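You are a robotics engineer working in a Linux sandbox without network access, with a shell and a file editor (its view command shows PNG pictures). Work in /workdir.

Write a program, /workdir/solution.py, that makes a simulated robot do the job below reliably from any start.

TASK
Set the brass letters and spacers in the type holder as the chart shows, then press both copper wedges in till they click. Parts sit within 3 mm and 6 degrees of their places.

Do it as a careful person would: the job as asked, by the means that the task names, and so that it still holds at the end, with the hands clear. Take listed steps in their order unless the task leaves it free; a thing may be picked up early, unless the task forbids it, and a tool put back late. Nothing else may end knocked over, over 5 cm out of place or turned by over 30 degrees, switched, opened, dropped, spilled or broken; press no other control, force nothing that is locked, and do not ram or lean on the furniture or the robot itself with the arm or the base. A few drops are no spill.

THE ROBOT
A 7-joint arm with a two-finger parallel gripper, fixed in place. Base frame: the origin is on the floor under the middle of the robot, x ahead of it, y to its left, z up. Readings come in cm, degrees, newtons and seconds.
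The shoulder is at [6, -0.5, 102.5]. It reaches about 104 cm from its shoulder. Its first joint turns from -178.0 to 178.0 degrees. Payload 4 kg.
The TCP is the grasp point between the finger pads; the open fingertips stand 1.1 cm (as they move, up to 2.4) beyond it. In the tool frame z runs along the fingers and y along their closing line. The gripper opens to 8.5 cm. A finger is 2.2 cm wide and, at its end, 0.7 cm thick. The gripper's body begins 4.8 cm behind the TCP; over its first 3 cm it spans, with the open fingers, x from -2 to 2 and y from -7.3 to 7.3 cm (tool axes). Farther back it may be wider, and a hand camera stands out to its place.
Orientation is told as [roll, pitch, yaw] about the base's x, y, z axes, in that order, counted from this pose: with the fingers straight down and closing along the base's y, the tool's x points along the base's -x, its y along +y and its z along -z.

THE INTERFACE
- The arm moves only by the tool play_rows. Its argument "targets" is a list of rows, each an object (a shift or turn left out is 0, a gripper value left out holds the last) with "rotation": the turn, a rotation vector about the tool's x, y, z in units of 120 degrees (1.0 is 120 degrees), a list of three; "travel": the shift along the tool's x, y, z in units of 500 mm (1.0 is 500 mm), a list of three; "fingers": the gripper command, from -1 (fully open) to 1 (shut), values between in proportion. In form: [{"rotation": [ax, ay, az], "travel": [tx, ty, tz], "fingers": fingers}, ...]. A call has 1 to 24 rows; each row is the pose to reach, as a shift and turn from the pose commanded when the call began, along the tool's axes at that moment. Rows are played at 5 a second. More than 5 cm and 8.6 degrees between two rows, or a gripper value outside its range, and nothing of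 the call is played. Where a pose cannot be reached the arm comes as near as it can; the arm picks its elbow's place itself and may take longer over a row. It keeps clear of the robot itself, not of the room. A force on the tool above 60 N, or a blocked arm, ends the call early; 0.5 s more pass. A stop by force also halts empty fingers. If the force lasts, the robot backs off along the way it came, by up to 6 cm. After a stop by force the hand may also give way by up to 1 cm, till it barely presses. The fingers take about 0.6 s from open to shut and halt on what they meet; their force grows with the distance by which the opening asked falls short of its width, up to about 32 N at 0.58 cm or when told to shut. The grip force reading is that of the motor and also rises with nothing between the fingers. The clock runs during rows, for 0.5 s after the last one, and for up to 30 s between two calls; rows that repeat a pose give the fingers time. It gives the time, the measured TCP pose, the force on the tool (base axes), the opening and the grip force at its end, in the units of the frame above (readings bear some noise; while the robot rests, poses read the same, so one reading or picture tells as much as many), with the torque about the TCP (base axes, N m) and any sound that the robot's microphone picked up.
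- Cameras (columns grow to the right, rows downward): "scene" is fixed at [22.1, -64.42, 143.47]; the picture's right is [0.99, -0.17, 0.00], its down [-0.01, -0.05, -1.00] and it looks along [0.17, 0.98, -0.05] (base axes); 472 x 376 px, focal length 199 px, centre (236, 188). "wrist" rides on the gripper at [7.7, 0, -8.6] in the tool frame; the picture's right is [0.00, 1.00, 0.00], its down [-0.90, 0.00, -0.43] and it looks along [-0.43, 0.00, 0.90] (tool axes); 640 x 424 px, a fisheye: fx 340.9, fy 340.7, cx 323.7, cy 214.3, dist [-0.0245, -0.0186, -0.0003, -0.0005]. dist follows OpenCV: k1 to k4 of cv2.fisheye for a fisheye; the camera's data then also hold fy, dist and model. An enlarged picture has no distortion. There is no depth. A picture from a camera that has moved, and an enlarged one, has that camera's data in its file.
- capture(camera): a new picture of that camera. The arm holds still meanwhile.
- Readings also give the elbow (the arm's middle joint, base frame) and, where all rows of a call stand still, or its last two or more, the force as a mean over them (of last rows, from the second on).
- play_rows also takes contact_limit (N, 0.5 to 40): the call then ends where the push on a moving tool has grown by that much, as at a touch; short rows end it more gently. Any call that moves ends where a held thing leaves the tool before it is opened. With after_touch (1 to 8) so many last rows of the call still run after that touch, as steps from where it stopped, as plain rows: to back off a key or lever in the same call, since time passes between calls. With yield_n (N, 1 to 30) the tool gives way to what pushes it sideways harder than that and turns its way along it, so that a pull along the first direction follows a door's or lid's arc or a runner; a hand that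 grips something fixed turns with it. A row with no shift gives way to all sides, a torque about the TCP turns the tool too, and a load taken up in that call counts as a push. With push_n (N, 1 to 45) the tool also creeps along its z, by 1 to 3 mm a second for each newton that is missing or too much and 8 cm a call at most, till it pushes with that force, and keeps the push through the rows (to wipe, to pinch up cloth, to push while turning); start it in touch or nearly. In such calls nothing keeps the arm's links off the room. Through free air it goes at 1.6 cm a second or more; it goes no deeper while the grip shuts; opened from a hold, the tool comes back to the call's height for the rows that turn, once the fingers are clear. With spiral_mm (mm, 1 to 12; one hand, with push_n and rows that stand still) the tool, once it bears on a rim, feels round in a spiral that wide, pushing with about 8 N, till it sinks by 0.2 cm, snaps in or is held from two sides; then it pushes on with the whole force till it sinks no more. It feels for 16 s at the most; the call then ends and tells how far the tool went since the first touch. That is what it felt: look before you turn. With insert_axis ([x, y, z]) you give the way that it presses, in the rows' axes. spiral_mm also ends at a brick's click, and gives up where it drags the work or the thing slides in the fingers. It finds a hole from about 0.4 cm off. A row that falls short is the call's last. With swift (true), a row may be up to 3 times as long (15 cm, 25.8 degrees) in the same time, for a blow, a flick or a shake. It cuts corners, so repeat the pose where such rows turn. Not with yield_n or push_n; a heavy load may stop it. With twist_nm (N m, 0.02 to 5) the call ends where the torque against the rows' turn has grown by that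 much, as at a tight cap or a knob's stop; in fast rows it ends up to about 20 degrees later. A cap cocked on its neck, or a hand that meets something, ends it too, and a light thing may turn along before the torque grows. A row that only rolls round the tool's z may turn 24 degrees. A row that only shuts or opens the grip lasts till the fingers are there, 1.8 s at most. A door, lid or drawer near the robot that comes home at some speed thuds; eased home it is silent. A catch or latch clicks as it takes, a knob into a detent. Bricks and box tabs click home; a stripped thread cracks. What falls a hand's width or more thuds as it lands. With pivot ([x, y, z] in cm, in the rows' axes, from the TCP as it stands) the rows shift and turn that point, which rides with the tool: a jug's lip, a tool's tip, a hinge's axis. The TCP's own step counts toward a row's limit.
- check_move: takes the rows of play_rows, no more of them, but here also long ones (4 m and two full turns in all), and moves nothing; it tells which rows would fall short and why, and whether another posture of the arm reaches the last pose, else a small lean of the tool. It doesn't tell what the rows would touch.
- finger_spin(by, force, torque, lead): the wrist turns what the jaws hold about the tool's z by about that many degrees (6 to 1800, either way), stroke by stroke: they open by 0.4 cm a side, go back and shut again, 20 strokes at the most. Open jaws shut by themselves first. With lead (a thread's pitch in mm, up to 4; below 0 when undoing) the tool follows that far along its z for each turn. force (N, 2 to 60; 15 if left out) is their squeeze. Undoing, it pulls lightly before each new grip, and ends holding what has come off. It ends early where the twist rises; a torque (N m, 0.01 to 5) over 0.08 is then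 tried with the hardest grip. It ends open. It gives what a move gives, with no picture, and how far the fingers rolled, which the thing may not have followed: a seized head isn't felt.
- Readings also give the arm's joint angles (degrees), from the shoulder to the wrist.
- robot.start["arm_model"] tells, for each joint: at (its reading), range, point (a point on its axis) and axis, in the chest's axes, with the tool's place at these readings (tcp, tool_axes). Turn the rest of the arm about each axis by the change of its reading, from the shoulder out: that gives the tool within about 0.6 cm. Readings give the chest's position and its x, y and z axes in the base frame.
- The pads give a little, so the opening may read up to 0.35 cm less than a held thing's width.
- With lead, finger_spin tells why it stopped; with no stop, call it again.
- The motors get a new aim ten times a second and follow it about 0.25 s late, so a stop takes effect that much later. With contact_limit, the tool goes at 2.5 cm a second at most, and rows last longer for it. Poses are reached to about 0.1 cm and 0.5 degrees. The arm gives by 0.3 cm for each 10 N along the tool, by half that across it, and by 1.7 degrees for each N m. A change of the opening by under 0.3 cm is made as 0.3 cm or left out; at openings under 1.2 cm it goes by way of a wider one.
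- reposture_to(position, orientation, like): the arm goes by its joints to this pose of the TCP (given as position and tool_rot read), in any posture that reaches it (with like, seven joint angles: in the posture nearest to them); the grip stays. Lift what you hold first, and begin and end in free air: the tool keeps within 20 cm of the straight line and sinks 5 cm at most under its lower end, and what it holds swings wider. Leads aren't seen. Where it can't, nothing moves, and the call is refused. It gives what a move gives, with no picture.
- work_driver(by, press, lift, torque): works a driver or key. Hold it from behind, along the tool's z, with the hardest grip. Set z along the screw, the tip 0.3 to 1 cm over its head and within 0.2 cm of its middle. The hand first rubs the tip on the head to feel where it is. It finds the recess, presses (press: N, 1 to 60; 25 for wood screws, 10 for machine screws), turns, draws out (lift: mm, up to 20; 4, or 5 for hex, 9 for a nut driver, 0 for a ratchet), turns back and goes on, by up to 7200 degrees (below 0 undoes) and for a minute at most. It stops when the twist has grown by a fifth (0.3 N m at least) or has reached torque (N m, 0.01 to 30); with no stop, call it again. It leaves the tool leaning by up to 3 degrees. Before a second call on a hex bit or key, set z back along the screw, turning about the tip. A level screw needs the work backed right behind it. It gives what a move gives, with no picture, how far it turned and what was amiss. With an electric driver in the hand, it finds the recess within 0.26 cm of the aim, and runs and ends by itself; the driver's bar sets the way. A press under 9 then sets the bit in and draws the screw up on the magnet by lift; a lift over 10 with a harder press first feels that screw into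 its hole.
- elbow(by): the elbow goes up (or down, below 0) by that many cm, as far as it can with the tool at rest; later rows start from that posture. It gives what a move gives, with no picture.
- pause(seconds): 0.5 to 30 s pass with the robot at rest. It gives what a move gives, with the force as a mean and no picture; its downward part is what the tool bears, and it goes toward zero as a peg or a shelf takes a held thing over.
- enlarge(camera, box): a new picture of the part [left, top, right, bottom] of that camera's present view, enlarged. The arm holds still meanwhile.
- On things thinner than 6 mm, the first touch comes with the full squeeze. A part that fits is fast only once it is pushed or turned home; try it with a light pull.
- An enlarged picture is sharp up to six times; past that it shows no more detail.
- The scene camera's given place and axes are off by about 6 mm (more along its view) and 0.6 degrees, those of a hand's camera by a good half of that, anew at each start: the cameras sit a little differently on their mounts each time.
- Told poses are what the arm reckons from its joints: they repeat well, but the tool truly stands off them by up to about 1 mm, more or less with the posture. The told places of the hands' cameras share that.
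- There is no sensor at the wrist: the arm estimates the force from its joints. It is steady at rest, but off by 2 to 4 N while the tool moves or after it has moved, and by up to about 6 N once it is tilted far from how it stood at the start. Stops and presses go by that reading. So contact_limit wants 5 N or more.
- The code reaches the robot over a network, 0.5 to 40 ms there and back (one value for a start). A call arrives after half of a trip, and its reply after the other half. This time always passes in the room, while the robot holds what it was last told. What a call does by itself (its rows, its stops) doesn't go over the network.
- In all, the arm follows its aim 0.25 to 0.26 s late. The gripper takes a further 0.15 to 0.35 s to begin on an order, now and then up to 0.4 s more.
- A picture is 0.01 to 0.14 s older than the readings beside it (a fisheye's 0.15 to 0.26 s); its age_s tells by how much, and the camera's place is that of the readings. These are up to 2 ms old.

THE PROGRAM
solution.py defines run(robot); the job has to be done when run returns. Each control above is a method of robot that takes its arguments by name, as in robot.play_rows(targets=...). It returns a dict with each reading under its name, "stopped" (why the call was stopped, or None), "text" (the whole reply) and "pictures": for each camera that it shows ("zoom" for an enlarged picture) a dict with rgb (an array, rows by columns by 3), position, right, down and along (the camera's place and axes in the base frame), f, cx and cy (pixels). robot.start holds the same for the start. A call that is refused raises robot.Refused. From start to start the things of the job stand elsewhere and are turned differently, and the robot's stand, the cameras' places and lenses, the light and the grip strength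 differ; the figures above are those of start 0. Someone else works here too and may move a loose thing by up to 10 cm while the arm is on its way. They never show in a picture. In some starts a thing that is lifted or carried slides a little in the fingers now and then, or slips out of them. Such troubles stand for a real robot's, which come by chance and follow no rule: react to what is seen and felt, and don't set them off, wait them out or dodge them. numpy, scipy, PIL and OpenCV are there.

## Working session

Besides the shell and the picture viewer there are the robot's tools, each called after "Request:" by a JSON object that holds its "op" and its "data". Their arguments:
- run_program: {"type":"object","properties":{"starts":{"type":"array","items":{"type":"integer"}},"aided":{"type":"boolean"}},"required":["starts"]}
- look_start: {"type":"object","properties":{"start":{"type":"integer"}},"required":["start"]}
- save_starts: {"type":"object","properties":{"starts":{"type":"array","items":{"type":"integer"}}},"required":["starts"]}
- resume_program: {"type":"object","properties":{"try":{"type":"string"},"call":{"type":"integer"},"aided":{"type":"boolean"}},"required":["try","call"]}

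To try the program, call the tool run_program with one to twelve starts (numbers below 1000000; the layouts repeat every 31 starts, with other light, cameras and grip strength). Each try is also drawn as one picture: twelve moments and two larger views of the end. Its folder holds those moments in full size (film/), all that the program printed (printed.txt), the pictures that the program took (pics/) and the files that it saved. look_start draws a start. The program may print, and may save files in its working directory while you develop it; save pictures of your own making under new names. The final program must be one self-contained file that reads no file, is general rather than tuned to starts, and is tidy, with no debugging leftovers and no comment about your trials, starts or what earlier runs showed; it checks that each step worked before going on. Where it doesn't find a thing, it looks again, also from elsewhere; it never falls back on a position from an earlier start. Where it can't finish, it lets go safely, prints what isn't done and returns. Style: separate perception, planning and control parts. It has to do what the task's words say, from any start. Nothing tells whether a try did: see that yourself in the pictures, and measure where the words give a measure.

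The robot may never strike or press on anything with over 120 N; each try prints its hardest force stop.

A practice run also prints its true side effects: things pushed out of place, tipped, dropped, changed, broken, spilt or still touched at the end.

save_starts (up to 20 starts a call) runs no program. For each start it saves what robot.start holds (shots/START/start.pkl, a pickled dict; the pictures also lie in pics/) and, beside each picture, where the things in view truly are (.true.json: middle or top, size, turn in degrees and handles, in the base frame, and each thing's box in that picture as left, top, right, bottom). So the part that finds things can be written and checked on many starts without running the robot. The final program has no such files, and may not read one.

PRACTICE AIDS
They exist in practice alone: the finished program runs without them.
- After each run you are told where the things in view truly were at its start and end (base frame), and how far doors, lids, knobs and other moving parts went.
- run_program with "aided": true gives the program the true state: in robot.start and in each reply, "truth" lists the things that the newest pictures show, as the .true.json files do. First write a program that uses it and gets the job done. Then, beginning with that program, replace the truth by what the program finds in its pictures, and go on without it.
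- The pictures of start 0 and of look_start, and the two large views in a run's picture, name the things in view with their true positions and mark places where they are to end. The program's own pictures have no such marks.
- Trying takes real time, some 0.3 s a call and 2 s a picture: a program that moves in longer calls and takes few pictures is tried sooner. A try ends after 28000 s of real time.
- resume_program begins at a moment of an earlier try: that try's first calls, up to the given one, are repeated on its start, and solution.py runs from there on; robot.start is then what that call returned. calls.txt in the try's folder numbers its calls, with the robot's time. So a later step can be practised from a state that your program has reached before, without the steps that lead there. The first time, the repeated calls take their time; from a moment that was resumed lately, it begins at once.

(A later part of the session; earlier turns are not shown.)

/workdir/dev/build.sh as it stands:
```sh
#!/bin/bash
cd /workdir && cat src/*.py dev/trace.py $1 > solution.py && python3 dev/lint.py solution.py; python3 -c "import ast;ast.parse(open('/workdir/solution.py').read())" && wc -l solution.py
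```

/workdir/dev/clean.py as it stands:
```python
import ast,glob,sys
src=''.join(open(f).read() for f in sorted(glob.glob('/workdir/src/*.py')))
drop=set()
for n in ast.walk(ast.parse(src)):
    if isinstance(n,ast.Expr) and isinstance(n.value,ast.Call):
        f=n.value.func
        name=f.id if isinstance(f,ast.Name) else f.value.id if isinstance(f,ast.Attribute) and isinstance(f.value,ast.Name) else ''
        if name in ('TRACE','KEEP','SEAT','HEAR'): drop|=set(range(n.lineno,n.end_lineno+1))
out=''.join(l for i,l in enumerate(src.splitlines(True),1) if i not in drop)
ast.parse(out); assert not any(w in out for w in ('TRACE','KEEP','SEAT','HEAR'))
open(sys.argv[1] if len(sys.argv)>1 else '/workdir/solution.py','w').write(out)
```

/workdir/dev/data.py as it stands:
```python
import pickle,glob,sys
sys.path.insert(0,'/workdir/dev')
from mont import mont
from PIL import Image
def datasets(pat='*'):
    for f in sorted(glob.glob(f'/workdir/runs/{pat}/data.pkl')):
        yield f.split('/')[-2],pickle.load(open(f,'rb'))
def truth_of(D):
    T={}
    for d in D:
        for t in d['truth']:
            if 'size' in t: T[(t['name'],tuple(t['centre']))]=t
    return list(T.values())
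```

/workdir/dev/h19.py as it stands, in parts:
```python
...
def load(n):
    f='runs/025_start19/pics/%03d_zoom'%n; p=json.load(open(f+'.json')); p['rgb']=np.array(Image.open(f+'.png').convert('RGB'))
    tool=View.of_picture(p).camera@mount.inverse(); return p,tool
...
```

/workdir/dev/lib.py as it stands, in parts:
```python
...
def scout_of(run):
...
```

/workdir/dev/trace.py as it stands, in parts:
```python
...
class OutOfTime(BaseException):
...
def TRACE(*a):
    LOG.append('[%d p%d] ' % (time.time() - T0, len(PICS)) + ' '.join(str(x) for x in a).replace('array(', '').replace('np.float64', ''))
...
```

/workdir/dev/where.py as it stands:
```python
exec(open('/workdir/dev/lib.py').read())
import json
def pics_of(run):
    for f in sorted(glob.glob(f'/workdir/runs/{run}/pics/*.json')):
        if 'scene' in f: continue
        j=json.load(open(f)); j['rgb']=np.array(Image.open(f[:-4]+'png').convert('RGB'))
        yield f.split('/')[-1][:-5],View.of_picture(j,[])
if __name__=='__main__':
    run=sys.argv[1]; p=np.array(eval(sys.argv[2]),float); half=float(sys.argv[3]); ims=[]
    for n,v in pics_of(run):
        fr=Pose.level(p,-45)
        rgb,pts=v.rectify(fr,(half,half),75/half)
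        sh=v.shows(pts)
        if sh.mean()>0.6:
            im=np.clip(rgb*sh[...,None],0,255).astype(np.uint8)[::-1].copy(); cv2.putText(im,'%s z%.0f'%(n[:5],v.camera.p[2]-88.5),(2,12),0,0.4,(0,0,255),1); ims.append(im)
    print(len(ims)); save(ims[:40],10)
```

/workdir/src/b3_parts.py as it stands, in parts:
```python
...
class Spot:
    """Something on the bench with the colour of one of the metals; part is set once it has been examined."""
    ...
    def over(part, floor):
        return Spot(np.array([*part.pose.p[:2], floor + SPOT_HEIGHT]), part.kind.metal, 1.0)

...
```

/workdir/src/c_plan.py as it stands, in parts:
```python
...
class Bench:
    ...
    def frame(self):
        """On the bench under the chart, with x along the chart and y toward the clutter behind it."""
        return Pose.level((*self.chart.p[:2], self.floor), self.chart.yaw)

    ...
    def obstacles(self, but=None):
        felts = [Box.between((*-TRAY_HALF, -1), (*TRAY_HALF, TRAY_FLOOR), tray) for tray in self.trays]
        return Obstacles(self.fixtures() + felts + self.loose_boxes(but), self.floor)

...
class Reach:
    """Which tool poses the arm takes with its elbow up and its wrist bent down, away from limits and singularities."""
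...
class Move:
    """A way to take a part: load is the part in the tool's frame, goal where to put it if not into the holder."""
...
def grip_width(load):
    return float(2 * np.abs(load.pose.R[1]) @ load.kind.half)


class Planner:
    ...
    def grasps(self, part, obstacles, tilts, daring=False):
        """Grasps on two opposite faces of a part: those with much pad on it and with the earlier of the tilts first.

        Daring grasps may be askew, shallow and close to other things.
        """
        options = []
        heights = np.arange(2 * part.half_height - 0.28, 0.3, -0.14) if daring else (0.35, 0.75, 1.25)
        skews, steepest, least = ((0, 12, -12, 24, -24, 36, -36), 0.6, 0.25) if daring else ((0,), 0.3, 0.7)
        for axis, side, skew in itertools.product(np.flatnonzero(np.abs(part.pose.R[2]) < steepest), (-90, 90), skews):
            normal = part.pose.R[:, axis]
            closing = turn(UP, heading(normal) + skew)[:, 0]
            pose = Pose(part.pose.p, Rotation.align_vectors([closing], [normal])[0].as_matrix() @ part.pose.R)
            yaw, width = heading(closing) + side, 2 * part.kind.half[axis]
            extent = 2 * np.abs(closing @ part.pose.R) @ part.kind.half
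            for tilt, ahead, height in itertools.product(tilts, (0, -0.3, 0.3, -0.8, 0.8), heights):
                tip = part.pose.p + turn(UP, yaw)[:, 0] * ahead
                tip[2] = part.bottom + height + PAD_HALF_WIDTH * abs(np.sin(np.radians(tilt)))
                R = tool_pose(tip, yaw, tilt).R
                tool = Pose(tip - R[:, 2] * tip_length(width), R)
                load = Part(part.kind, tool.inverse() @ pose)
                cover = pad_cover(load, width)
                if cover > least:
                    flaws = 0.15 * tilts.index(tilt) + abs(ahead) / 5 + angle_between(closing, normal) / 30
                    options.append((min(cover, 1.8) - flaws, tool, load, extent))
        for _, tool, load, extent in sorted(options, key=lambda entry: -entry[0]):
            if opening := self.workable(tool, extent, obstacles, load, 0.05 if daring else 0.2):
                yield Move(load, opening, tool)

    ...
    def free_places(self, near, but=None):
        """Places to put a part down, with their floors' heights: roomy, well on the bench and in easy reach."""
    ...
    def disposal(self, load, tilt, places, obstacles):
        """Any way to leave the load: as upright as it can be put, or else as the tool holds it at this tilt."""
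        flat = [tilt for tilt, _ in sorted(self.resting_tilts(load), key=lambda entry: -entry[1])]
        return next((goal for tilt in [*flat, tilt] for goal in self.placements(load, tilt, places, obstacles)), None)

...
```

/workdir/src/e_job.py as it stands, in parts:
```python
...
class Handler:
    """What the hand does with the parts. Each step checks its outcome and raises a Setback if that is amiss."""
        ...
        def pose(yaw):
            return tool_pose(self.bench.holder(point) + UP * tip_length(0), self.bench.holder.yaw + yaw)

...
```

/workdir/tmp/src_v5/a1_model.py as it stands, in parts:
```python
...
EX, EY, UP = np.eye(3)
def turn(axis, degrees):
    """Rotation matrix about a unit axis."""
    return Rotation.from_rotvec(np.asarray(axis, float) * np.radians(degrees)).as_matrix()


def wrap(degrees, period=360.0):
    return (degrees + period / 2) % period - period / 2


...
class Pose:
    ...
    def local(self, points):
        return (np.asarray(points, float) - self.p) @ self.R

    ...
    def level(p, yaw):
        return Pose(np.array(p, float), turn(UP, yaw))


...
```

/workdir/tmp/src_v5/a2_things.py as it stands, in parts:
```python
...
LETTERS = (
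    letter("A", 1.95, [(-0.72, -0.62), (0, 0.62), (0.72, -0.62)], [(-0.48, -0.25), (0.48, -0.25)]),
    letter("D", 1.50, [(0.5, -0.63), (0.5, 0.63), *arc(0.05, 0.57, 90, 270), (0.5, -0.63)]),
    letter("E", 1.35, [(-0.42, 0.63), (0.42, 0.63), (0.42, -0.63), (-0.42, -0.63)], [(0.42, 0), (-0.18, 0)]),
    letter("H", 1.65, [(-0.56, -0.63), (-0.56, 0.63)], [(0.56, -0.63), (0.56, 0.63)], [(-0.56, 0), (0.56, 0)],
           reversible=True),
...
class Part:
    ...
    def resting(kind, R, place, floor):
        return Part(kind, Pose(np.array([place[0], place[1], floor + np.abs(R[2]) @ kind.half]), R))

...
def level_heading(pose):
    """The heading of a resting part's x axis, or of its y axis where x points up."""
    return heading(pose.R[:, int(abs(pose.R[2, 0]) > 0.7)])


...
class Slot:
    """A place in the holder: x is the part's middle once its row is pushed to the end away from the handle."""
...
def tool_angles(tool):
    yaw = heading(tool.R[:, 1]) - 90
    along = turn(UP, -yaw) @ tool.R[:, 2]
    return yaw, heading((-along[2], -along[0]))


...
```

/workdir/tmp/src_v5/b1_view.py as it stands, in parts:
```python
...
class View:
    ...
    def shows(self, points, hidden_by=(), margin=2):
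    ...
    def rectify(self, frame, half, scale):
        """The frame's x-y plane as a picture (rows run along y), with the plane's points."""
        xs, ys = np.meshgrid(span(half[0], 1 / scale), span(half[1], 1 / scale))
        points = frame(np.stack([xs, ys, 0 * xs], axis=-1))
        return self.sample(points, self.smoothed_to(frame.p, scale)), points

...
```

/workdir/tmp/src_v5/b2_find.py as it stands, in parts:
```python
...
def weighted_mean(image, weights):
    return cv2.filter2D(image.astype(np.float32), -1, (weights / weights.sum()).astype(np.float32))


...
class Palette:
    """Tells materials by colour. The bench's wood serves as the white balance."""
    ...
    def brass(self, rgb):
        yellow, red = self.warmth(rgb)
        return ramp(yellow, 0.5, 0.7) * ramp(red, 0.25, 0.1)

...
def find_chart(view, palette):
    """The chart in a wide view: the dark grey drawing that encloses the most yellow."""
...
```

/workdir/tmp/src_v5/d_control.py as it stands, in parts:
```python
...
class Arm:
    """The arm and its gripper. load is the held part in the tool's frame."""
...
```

```bash
cd /workdir && cat > dev/inject_skew.py <<'EOF'

_SK = [24, 36, -24, -36, 12, 36]
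_LAST = [None]
_grip = Arm.grip
def grip(self, load, tolerance):
    ok = _grip(self, load, tolerance)
    TRACE("gripped", round(self.width, 2), round(grip_width(load), 2), ok)
    return ok
Arm.grip = grip
_next = Planner.next_move
def next_move(self, spot, slot):
    if _SK and _LAST[0] != len(self.bench.seated) and slot and not spot.leaning:
        ob = self.bench.obstacles(spot)
        for m in self.grasps(spot.part, ob, (37, 25), daring=True):
            skew = wrap(tool_angles(m.tool)[0] - level_heading(spot.part.pose), 90)
            if abs(skew - _SK[0]) < 2 and (goal := self.disposal(m.load, tool_angles(m.tool)[1], self.free_places(spot.part.pose.p, spot), ob)):
                TRACE("INJECT skew", _SK.pop(0))
                _LAST[0] = len(self.bench.seated)
                return Move(m.load, m.opening, m.tool, goal)
    return _next(self, spot, slot)
Planner.next_move = next_move
_set = Handler.set_in
def set_in(self, slot):
    _set(self, slot)
    if not _SK:
        raise OutOfTime()
Handler.set_in = set_in
EOF
bash dev/build.sh dev/inject_skew.py
```

```text
unused globals []
unknown attrs ['Refused', 'capture', 'enlarge', 'equations', 'fun', 'neighbors', 'play_rows', 'reposture_to', 'simplices', 'start', 'time', 'write']
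unused attrs []
2610 solution.py
```

Request:
{"op": "run_program", "data": {"starts": [33,39]}}

```text
start 33: the program ran to its end; ended at 541 s after 329 calls; force stops 0; side effects: none; picture: runs/030_start33/film.png
truly, at the start (base frame, cm): type holder middle [47.9, 37.6, 89.5], turned -45.0 degrees; spacer middle [31.7, 49.9, 90.0], turned 166.0 degrees; letter d block middle [46.0, 56.4, 89.7], turned -62.0 degrees; letter n block middle [59.2, 23.1, 90.2], turned 115.0 degrees; letter a block middle [23.5, 73.4, 89.7], turned 104.0 degrees; letter h block middle [51.8, 24.2, 89.7], turned 54.0 degrees; spacer middle [58.7, 28.3, 89.5], turned 42.0 degrees; spacer middle [68.7, 18.1, 90.0], turned -143.0 degrees; letter e block middle [16.5, 63.7, 89.7], turned -169.0 degrees; letter d block middle [84.1, 21.3, 89.7], turned -162.0 degrees; letter a block middle [27.4, 52.3, 90.2], turned 112.0 degrees; letter m block middle [32.7, 44.1, 89.7], turned 130.0 degrees; spacer middle [53.3, 42.7, 89.5], turned -56.0 degrees; copper wedge middle [38.2, 34.7, 89.3], turned -107.0 degrees; copper wedge middle [54.0, 17.4, 89.3], turned 46.0 degrees; letter o block middle [33.6, 53.3, 90.2], turned 133.0 degrees
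truly, at the end (base frame, cm): type holder middle [47.9, 37.6, 89.5], turned -45.0 degrees; spacer middle [48.7, 39.9, 90.5], turned 135.0 degrees; letter d block middle [43.9, 44.7, 90.7], turned -45.0 degrees; letter n block middle [45.0, 43.5, 90.7], turned 135.0 degrees; letter a block middle [23.5, 73.4, 89.7], turned 104.0 degrees; letter h block middle [47.6, 40.9, 90.7], turned 135.0 degrees; spacer middle [58.7, 28.3, 89.5], turned 42.0 degrees; letter e block middle [16.5, 63.7, 89.7], turned -169.0 degrees; letter a block middle [46.4, 42.2, 90.7], turned -45.0 degrees; letter m block middle [32.7, 44.1, 89.7], turned 130.0 degrees; spacer middle [42.9, 45.7, 90.5], turned -45.0 degrees; copper wedge middle [38.2, 34.7, 89.3], turned -107.0 degrees; copper wedge middle [54.0, 17.4, 89.3], turned 46.0 degrees; setting chart middle [66.7, 42.7, 94.1], turned -45.0 degrees; letter o block middle [33.6, 53.3, 90.2], turned 133.0 degrees; letter l block middle [66.0, 27.3, 90.2], turned -49.0 degrees
Not done: wedge of row 1 is not set; the wedge of row 1 has not clicked; spacer of row 2 is not set; E of row 2 is not set; D of row 2 is not set; A of row 2 is not set; M of row 2 is not set; spacer of row 2 is not set; wedge of row 2 is not set; the wedge of row 2 has not clicked
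OUT OF TIME
setbacks ["[185 p53] the fingers didn't close on the ", "[345 p74] the fingers didn't close on the "] real 534 pics 93

start 39: the program ran to its end; ended at 512 s after 310 calls; force stops 0; side effects: none; picture: runs/030_start39/film.png
truly, at the start (base frame, cm): type holder middle [36.3, 33.1, 89.5], turned -46.0 degrees; spacer middle [19.5, 69.5, 89.5], turned -149.0 degrees; letter d block middle [8.6, 65.5, 89.7], turned -136.0 degrees; letter n block middle [50.8, 6.4, 89.7], turned 2.0 degrees; letter a block middle [29.6, 59.6, 89.7], turned -126.0 degrees; letter h block middle [65.1, 7.8, 89.7], turned 99.0 degrees; spacer middle [57.6, 16.8, 90.0], turned 21.0 degrees; spacer middle [58.7, 21.1, 90.0], turned 48.0 degrees; letter e block middle [38.3, 54.3, 89.7], turned 123.0 degrees; letter d block middle [73.8, 17.9, 89.7], turned -88.0 degrees; letter a block middle [19.6, 54.5, 90.2], turned -153.0 degrees; letter m block middle [15.8, 51.9, 90.2], turned -35.0 degrees; spacer middle [38.0, 20.8, 89.5], turned -41.0 degrees; copper wedge middle [34.4, 47.2, 89.3], turned 61.0 degrees; copper wedge middle [50.8, 21.4, 89.8], turned -116.0 degrees; type tray middle [56.0, 16.4, 88.9], turned -45.0 degrees
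truly, at the end (base frame, cm): type holder middle [36.3, 33.1, 89.5], turned -46.0 degrees; spacer middle [19.5, 69.5, 89.5], turned -149.0 degrees; letter d block middle [32.4, 40.3, 90.7], turned -46.0 degrees; letter n block middle [33.5, 39.1, 90.7], turned -46.0 degrees; letter a block middle [29.6, 59.6, 89.7], turned -126.0 degrees; letter h block middle [36.1, 36.5, 90.7], turned -46.0 degrees; spacer middle [57.6, 16.8, 90.0], turned 21.0 degrees; spacer middle [37.1, 35.4, 90.5], turned 134.0 degrees; letter e block middle [38.3, 54.3, 89.7], turned 123.0 degrees; letter d block middle [73.8, 17.9, 89.7], turned -88.0 degrees; letter a block middle [34.8, 37.8, 90.7], turned -46.0 degrees; letter m block middle [15.8, 51.9, 90.2], turned -35.0 degrees; spacer middle [31.4, 41.3, 90.5], turned -46.0 degrees; copper wedge middle [34.4, 47.2, 89.3], turned 61.0 degrees; copper wedge middle [50.8, 21.4, 89.8], turned -116.0 degrees; setting chart middle [56.1, 39.2, 94.1], turned -45.0 degrees
truly, parts that move: gauge lift key slides from 0 (shut) to 16 (open) mm: -0 at the start, -0 to -0 on the way, -0 at the end
Not done: wedge of row 1 is not set; the wedge of row 1 has not clicked; spacer of row 2 is not set; E of row 2 is not set; D of row 2 is not set; A of row 2 is not set; M of row 2 is not set; spacer of row 2 is not set; wedge of row 2 is not set; the wedge of row 2 has not clicked
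OUT OF TIME
setbacks ['[131 p53] a part is no longer where it was', "[197 p63] the fingers didn't close on the ", "[307 p77] the fingers didn't close on the "] real 510 pics 96
```

```bash
cd /workdir && for r in 33 39; do echo "== $r"; sed -n '/INJECT/,$p' runs/030_start$r/log.txt | grep "INJECT\|gone\|exam\|no move\|no path\|gripped\|drag\|SETBACK [^m]\|stopped\|down" | sed 's/  */ /g; s/(\[[0-9].*//' | cut -c1-115; done
```

```text
== 33
[108 p45] INJECT skew 24
[115 p46] gripped 1.4 1.4 True
[130 p46] down -0.0
[136 p48] exam steel 1.0 [ 3.81 -10.97 1.4 ] ('spacer', [55.99, 36.84, 89.51]), (1.0), 36) 0.82 False
[142 p49] gripped 1.8 1.8 True
[173 p52] INJECT skew 36
[184 p53] gripped 2.32 1.8 False
[185 p53] SETBACK the fingers didn't close on the part
[193 p55] exam brass 0.58 [-16.48 -4.48 1.4 ] ('D', [45.98, 56.2 , 89.61]), (1.0), -62) 0.88 False
[201 p56] gripped 1.48 1.5 True
[214 p56] down -0.02
[218 p58] exam brass 1.0 [-17.2 -15.47 1.4 ] ('D', [38.13, 48.31, 89.6 ]), (1.0), 56) 0.86 False
[227 p59] gripped 1.8 1.8 True
[252 p62] INJECT skew -24
[264 p63] gripped 1.8 1.8 True
[275 p63] down 0.03
[280 p65] exam brass 1.0 [ 18.96 -16.96 1.4 ] ('N', [62.43, 21.88, 90.11]), (1.0), 110) 0.88 False
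[284 p67] exam steel 0.61 [ 11.87 -15.13 1.4 ] ('spacer', [58.7 , 28.23, 89.51]), (1.0), 42) 0.85 False
[288 p69] exam steel 0.68 [ 26.07 -15.53 1.4 ] ('spacer', [68.65, 17.97, 90.01]), (1.0), 37) 0.91 False
[299 p70] gripped 1.8 1.8 True
[330 p73] INJECT skew -36
[343 p74] gripped 2.64 1.95 False
[345 p74] SETBACK the fingers didn't close on the part
[350 p76] exam brass 0.6 [-27.55 -20.4 1.4 ] ('A', [27.48, 52.26, 90.11]), (1.0), 112) 0.89 False
[355 p77] gripped 1.8 1.8 True
[392 p80] INJECT skew 12
[399 p81] gripped 1.8 1.8 True
[411 p81] down -0.0
[416 p83] exam brass 1.0 [ 18.98 -17. 1.4 ] ('H', [62.44, 21.8 , 90.11]), (1.0), 111) 0.9 False
[430 p84] gripped 1.8 1.8 True
[462 p87] INJECT skew 36
[469 p88] gripped 1.4 1.4 True
[480 p88] down 0.0
[490 p90] exam steel 1.0 [-27.71 -18.69 1.4 ] ('spacer', [28.2 , 53.7 , 90.01]), (1.0), 67) 0.91 False
[498 p91] gripped 1.8 1.8 True
== 39
[128 p52] INJECT skew 24
[131 p53] SETBACK a part is no longer where it was
[138 p55] gone steel [ 7.43 -25.01 1.4 ] 0.6
[145 p58] exam steel 0.63 [ 1.83 -22.01 1.4 ] ('spacer', [36.15, 26.81, 89.5 ]), (1.0), 144) 0.85 False
[152 p59] gripped 1.81 1.8 True
[185 p62] INJECT skew 36
[196 p63] gripped 2.28 1.5 False
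[197 p63] SETBACK the fingers didn't close on the part
[201 p65] exam brass 0.38 [-45.35 -14.3 1.4 ] ('D', [ 8.67, 65.39, 89.59]), (1.0), -136) 0.84 False
[208 p66] gripped 1.81 1.8 True
[232 p69] INJECT skew -24
[238 p70] gripped 1.81 1.8 True
[248 p70] down 0.03
[253 p72] exam brass 1.0 [ 26.47 -18.55 1.4 ] ('N', [56.07, 11.9 , 90.1 ]), (1.0), 14) 0.9 False
[260 p73] gripped 1.81 1.8 True
[292 p76] INJECT skew -36
[305 p77] gripped 2.6 1.8 False
[307 p77] SETBACK the fingers didn't close on the part
[311 p79] exam brass 0.69 [-29.66 -14.28 1.4 ] ('A', [19.61, 54.49, 90.1 ]), (1.0), -153) 0.87 False
[322 p80] gripped 1.81 1.8 True
[354 p83] INJECT skew 12
[363 p84] gripped 1.81 1.8 True
[383 p84] down -0.03
[388 p86] exam brass 1.0 [ 28. -18.48 1.4 ] ('H', [57.18, 10.92, 90.1 ]), (1.0), 103) 0.91 False
[398 p87] gripped 1.81 1.8 True
[430 p90] INJECT skew 36
[442 p91] gripped 1.4 1.4 True
[468 p91] down -0.01
[476 p93] exam steel 1.0 [ 7. -10.98 1.4 ] ('spacer', [47.57, 31.03, 89.5 ]), (1.0), 36) 0.84 False
[482 p94] gripped 1.81 1.8 True
```

```bash
cd /workdir && sed -i 's/((0, 12, -12, 24, -24, 36, -36), 0.6, 0.25)/((0, 12, -12, 24, -24), 0.6, 0.25)/' src/c_plan.py; export OMP_NUM_THREADS=1 OPENBLAS_NUM_THREADS=1; for k in 0 1; do (timeout 570 python3 dev/moved_test.py $k 2 back 10 > tmp/mv_back$k.txt 2>&1;  timeout 570 python3 dev/moved_test.py $k 2 any 25 > tmp/mv_any$k.txt 2>&1 ) &  done; wait; cat tmp/mv_back?.txt | wc -l; cat tmp/mv_back?.txt | grep 'X\|!\|: [-h][-h]\|: h\|([0-9][0-9]s'; cat tmp/mv_any?.txt | wc -l; cat tmp/mv_any?.txt | grep 'X\|!\|: [-h][-h]\|: h\|([0-9][0-9]s\|mmm'
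```

```text
120
start33 D  at 30.4 3.7 yaw 38 dist 84 : vvv X (2s)
start33 D  at 29.0 3.8 yaw -12 dist 84 : vvv X (2s)
start36 A  at -20.5 7.4 yaw -44 dist 84 : vvv X (2s)
start35 s  at 30.4 6.1 yaw -9 dist 67 : vvv X (5s)
start39 E  at -14.8 5.8 yaw -19 dist 69 : vvv X (5s)
start32 D  at -22.3 8.1 yaw 34 dist 82 : vvv X (2s)
start37 A  at -26.5 8.0 yaw -28 dist 75 : vvv X (4s)
300
start33 D  at 30.4 3.7 yaw 38 dist 84 : vvv X (2s)
start33 D  at 28.8 -1.0 yaw 1 dist 79 : vhv X (3s)
start35 s  at 30.4 6.1 yaw -9 dist 67 : vvv X (6s)
start39 E  at -14.8 5.8 yaw -19 dist 69 : vvv X (4s)
start41 D  at -14.9 -3.9 yaw -15 dist 68 : hvv dI (1s)
start32 D  at -22.3 8.1 yaw 34 dist 82 : vvv X (2s)
```

```bash
cd /workdir && cat > tmp/c337.py <<'EOF'
exec(open('/workdir/dev/lib.py').read())
sc,get,L=scout_of('028_start337'); b=sc.bench
st=pickle.load(open('shots/27/start.pkl','rb')); reach=Reach(st); pl=Planner(reach,b)
b.trays=[Pose.level((22.4,50,b.floor),-45),Pose.level((59.5,12.9,b.floor),-45)]
part=Part.resting(LETTERS[1],turn(UP,116),(47.2,55.2),b.floor); s=Spot.over(part,b.floor); s.part=part; b.spots.append(s); b.borne.append(s.place)
m=pl.next_move(s,Slot(LETTERS[1],0,2.15)); print(b.frame.local(part.pose.p), type(m).__name__, m and (np.round(tool_angles(m.tool)),getattr(m,'opening',0)))
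EOF
python3 tmp/c337.py; cat > dev/gauge.py <<'EOF'
src=open('/workdir/dev/where.py').read().split("if __name__")[0]; exec(src)
seen={}
for run in sorted(glob.glob('/workdir/runs/02[0-7]_start*'))[::-1]:
    k=int(run.split('start')[1])%31
    if k in seen: continue
    V=[]
    for n,v in pics_of(run.split('/')[-1]):
        if int(n[:3])>60: break
        if 'wrist' in n and int(n[:3])>0 and v.camera.p[2]>118: V.append(v)
    if not V: continue
    pal=Palette(V[0]); ch=find_chart(V[0],pal)
    if ch is None: continue
    F=Pose.level((*ch.p[:2],88.5),ch.yaw); out=[]
    for v in V:
        rgb,pts=v.rectify(Pose.level(F((-36,13,13)),ch.yaw),(12,6),5); m=weighted_mean(pal.brass(rgb)*(rgb[...,0]>150)*v.shows(pts),np.ones((9,9)))
        if m.max()>.8: out.append(F.local(pts[m>.8].mean(0))[:2])
    seen[k]=np.median(out,axis=0) if out else None; print(k,round(ch.yaw),seen[k] if out else '-',end='; ',flush=True)
EOF
python3 dev/gauge.py
```

```text
[-15.45   5.95   1.1 ] Move (array([-178.,   49.]), np.float64(2.8))
27 -45 [-35.61  13.39]; 25 -45 [-35.02  12.01]; 21 -44 [-35.96  11.93]; 19 -45 [-34.28  12.3 ]; 16 -45 [-34.68  12.22]; 13 -45 [-34.71  11.92]; 9 -45 [-34.97  12.38]; 7 -45 [-33.77  11.28]; 5 -45 [-34.71  11.62]; 3 -45 [-34.82  11.97]; 0 -45 [-35.12  12.4 ]; 30 -44 [-34.4   11.97]; 29 -45 [-32.8  10.4]; 28 -45 [-34.7   12.29]; 26 -45 [-33.87  11.71]; 24 -44 [-32.57  10.99]; 23 -45 [-33.42  11.25]; 22 -45 [-35.09  12.68]; 20 -45 [-34.35  12.39]; 18 -45 [-34.85  11.5 ]; 17 -45 [-34.45  12.2 ]; 15 -45 [-33.46  10.9 ]; 14 -45 [-34.34  12.39]; 12 -45 [-34.32  12.28]; 
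```

```bash
cd /workdir && python3 dev/clean.py && python3 dev/lint.py solution.py; awk 'length>120' solution.py | wc -l; diff tmp/cand_v2.py solution.py; cp solution.py tmp/cand_v3.py; cp -r src tmp/src_v6
```

```text
unused globals ['run']
unknown attrs ['Refused', 'capture', 'enlarge', 'equations', 'fun', 'neighbors', 'play_rows', 'reposture_to', 'simplices', 'start']
unused attrs []
0
879,880c879,880
< def find_spots(view, palette, frame, half, hidden_by, holder):
<     """Blobs of a part's size that stand out in a metal's colour, around a frame on the bench."""
---
> def find_spots(view, palette, frame, half, hidden_by, holder, mat):
>     """Blobs of a part's size that stand out in a metal's colour, around a frame on the bench. The mat is no steel."""
888c888
<     pale, grey = palette.grey(smooth), holder_colour(view, holder, hidden_by)
---
>     pale, grey = palette.grey(smooth) * ~mat.hides(view.camera.p, ground), holder_colour(view, holder, hidden_by)
1127c1127,1130
< CLUTTER_LINE, CLUTTER_HEIGHT = 7.0, 20.0
---
> # Behind the work area lies a pale mat. The equipment on it keeps under some steps, each a line and a height.
> MAT_LINE = 7.2
> CLUTTER_STEPS = ((8.0, 3.3), (10.0, 14.0), (15.0, 45.0))
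> MOVED_BY = 11.5
1135c1138
<     have clicked, and borne the places where the bench has been seen to bear a part.
---
>     have clicked, borne the places where the bench has been seen to bear a part, and missed those that one has left.
1144a1148
>     missed: list = field(default_factory=list)
1165,1166c1169,1174
<         at = self.frame.local(place)[:2]
<         return bool(np.all((at > WORK_AREA[0]) & (at < WORK_AREA[1])))
---
>         """Whether parts are looked for at a place: in the work area, and up to the mat near where one went missing."""
>         (left, front), (right, back) = WORK_AREA
>         if any(level_distance(place, missed) < MOVED_BY for missed in self.missed):
>             back = MAT_LINE
>         x, y, _ = self.frame.local(place)
>         return bool(left < x < right and front < y < back)
1181a1190,1192
>     def mat_box(self):
>         return Box.between((-90, MAT_LINE, -1), (60, 60, 0.3), self.frame)
> 
1188,1189c1199,1200
<         clutter = Box.between((-90, CLUTTER_LINE, 0), (60, 60, CLUTTER_HEIGHT), self.frame)
<         return [*holder_boxes(self.holder), self.chart_box(), clutter, *rims]
---
>         clutter = [Box.between((-90, line, 0), (60, 60, height), self.frame) for line, height in CLUTTER_STEPS]
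>         return [*holder_boxes(self.holder), self.chart_box(), *clutter, *rims]
1379a1391
>     DARING_TILTS = (0, 25, -20, 37, 49)
1598c1610
<         """For a part that is hemmed in: a drag while that has not been tried twice, else a daring grasp."""
---
>         """For a part that is hard to get at: a drag while that has not been tried twice, else a daring grasp."""
1600c1612,1613
<         if not spot.leaning and self.bench.gap_around(spot, part.pose.p) > 5:
---
>         roomy = not spot.leaning and self.bench.gap_around(spot, part.pose.p) > 5
>         if roomy and next(self.shifts(part, obstacles), None):
1605c1618
<         for move in itertools.islice(self.grasps(part, obstacles, (0, 25, -20), daring=True), 6):
---
>         for move in itertools.islice(self.grasps(part, obstacles, self.DARING_TILTS, daring=True), 6):
1926c1939
<         return find_spots(view, self.palette, frame, half, hidden_by, bench.holder)
---
>         return find_spots(view, self.palette, frame, half, hidden_by, bench.holder, bench.mat_box())
1976c1989
<                 bench.spots.remove(spot)
---
>                 self.strike_off(spot)
1978a1992,2000
> 
>     def strike_off(self, spot):
>         """Drops a spot that is gone. If it looked like a part, someone may have moved it to a place near by."""
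>         bench = self.bench
>         bench.spots.remove(spot)
>         likely = spot.strength > 0.35 and (spot.metal != "steel" or bench.inside(spot.place) > -0.5)
>         if likely and all(level_distance(spot.place, missed) > 3 for missed in bench.missed):
>             bench.missed.append(spot.place)
>             self.look_around(spot.place)
```

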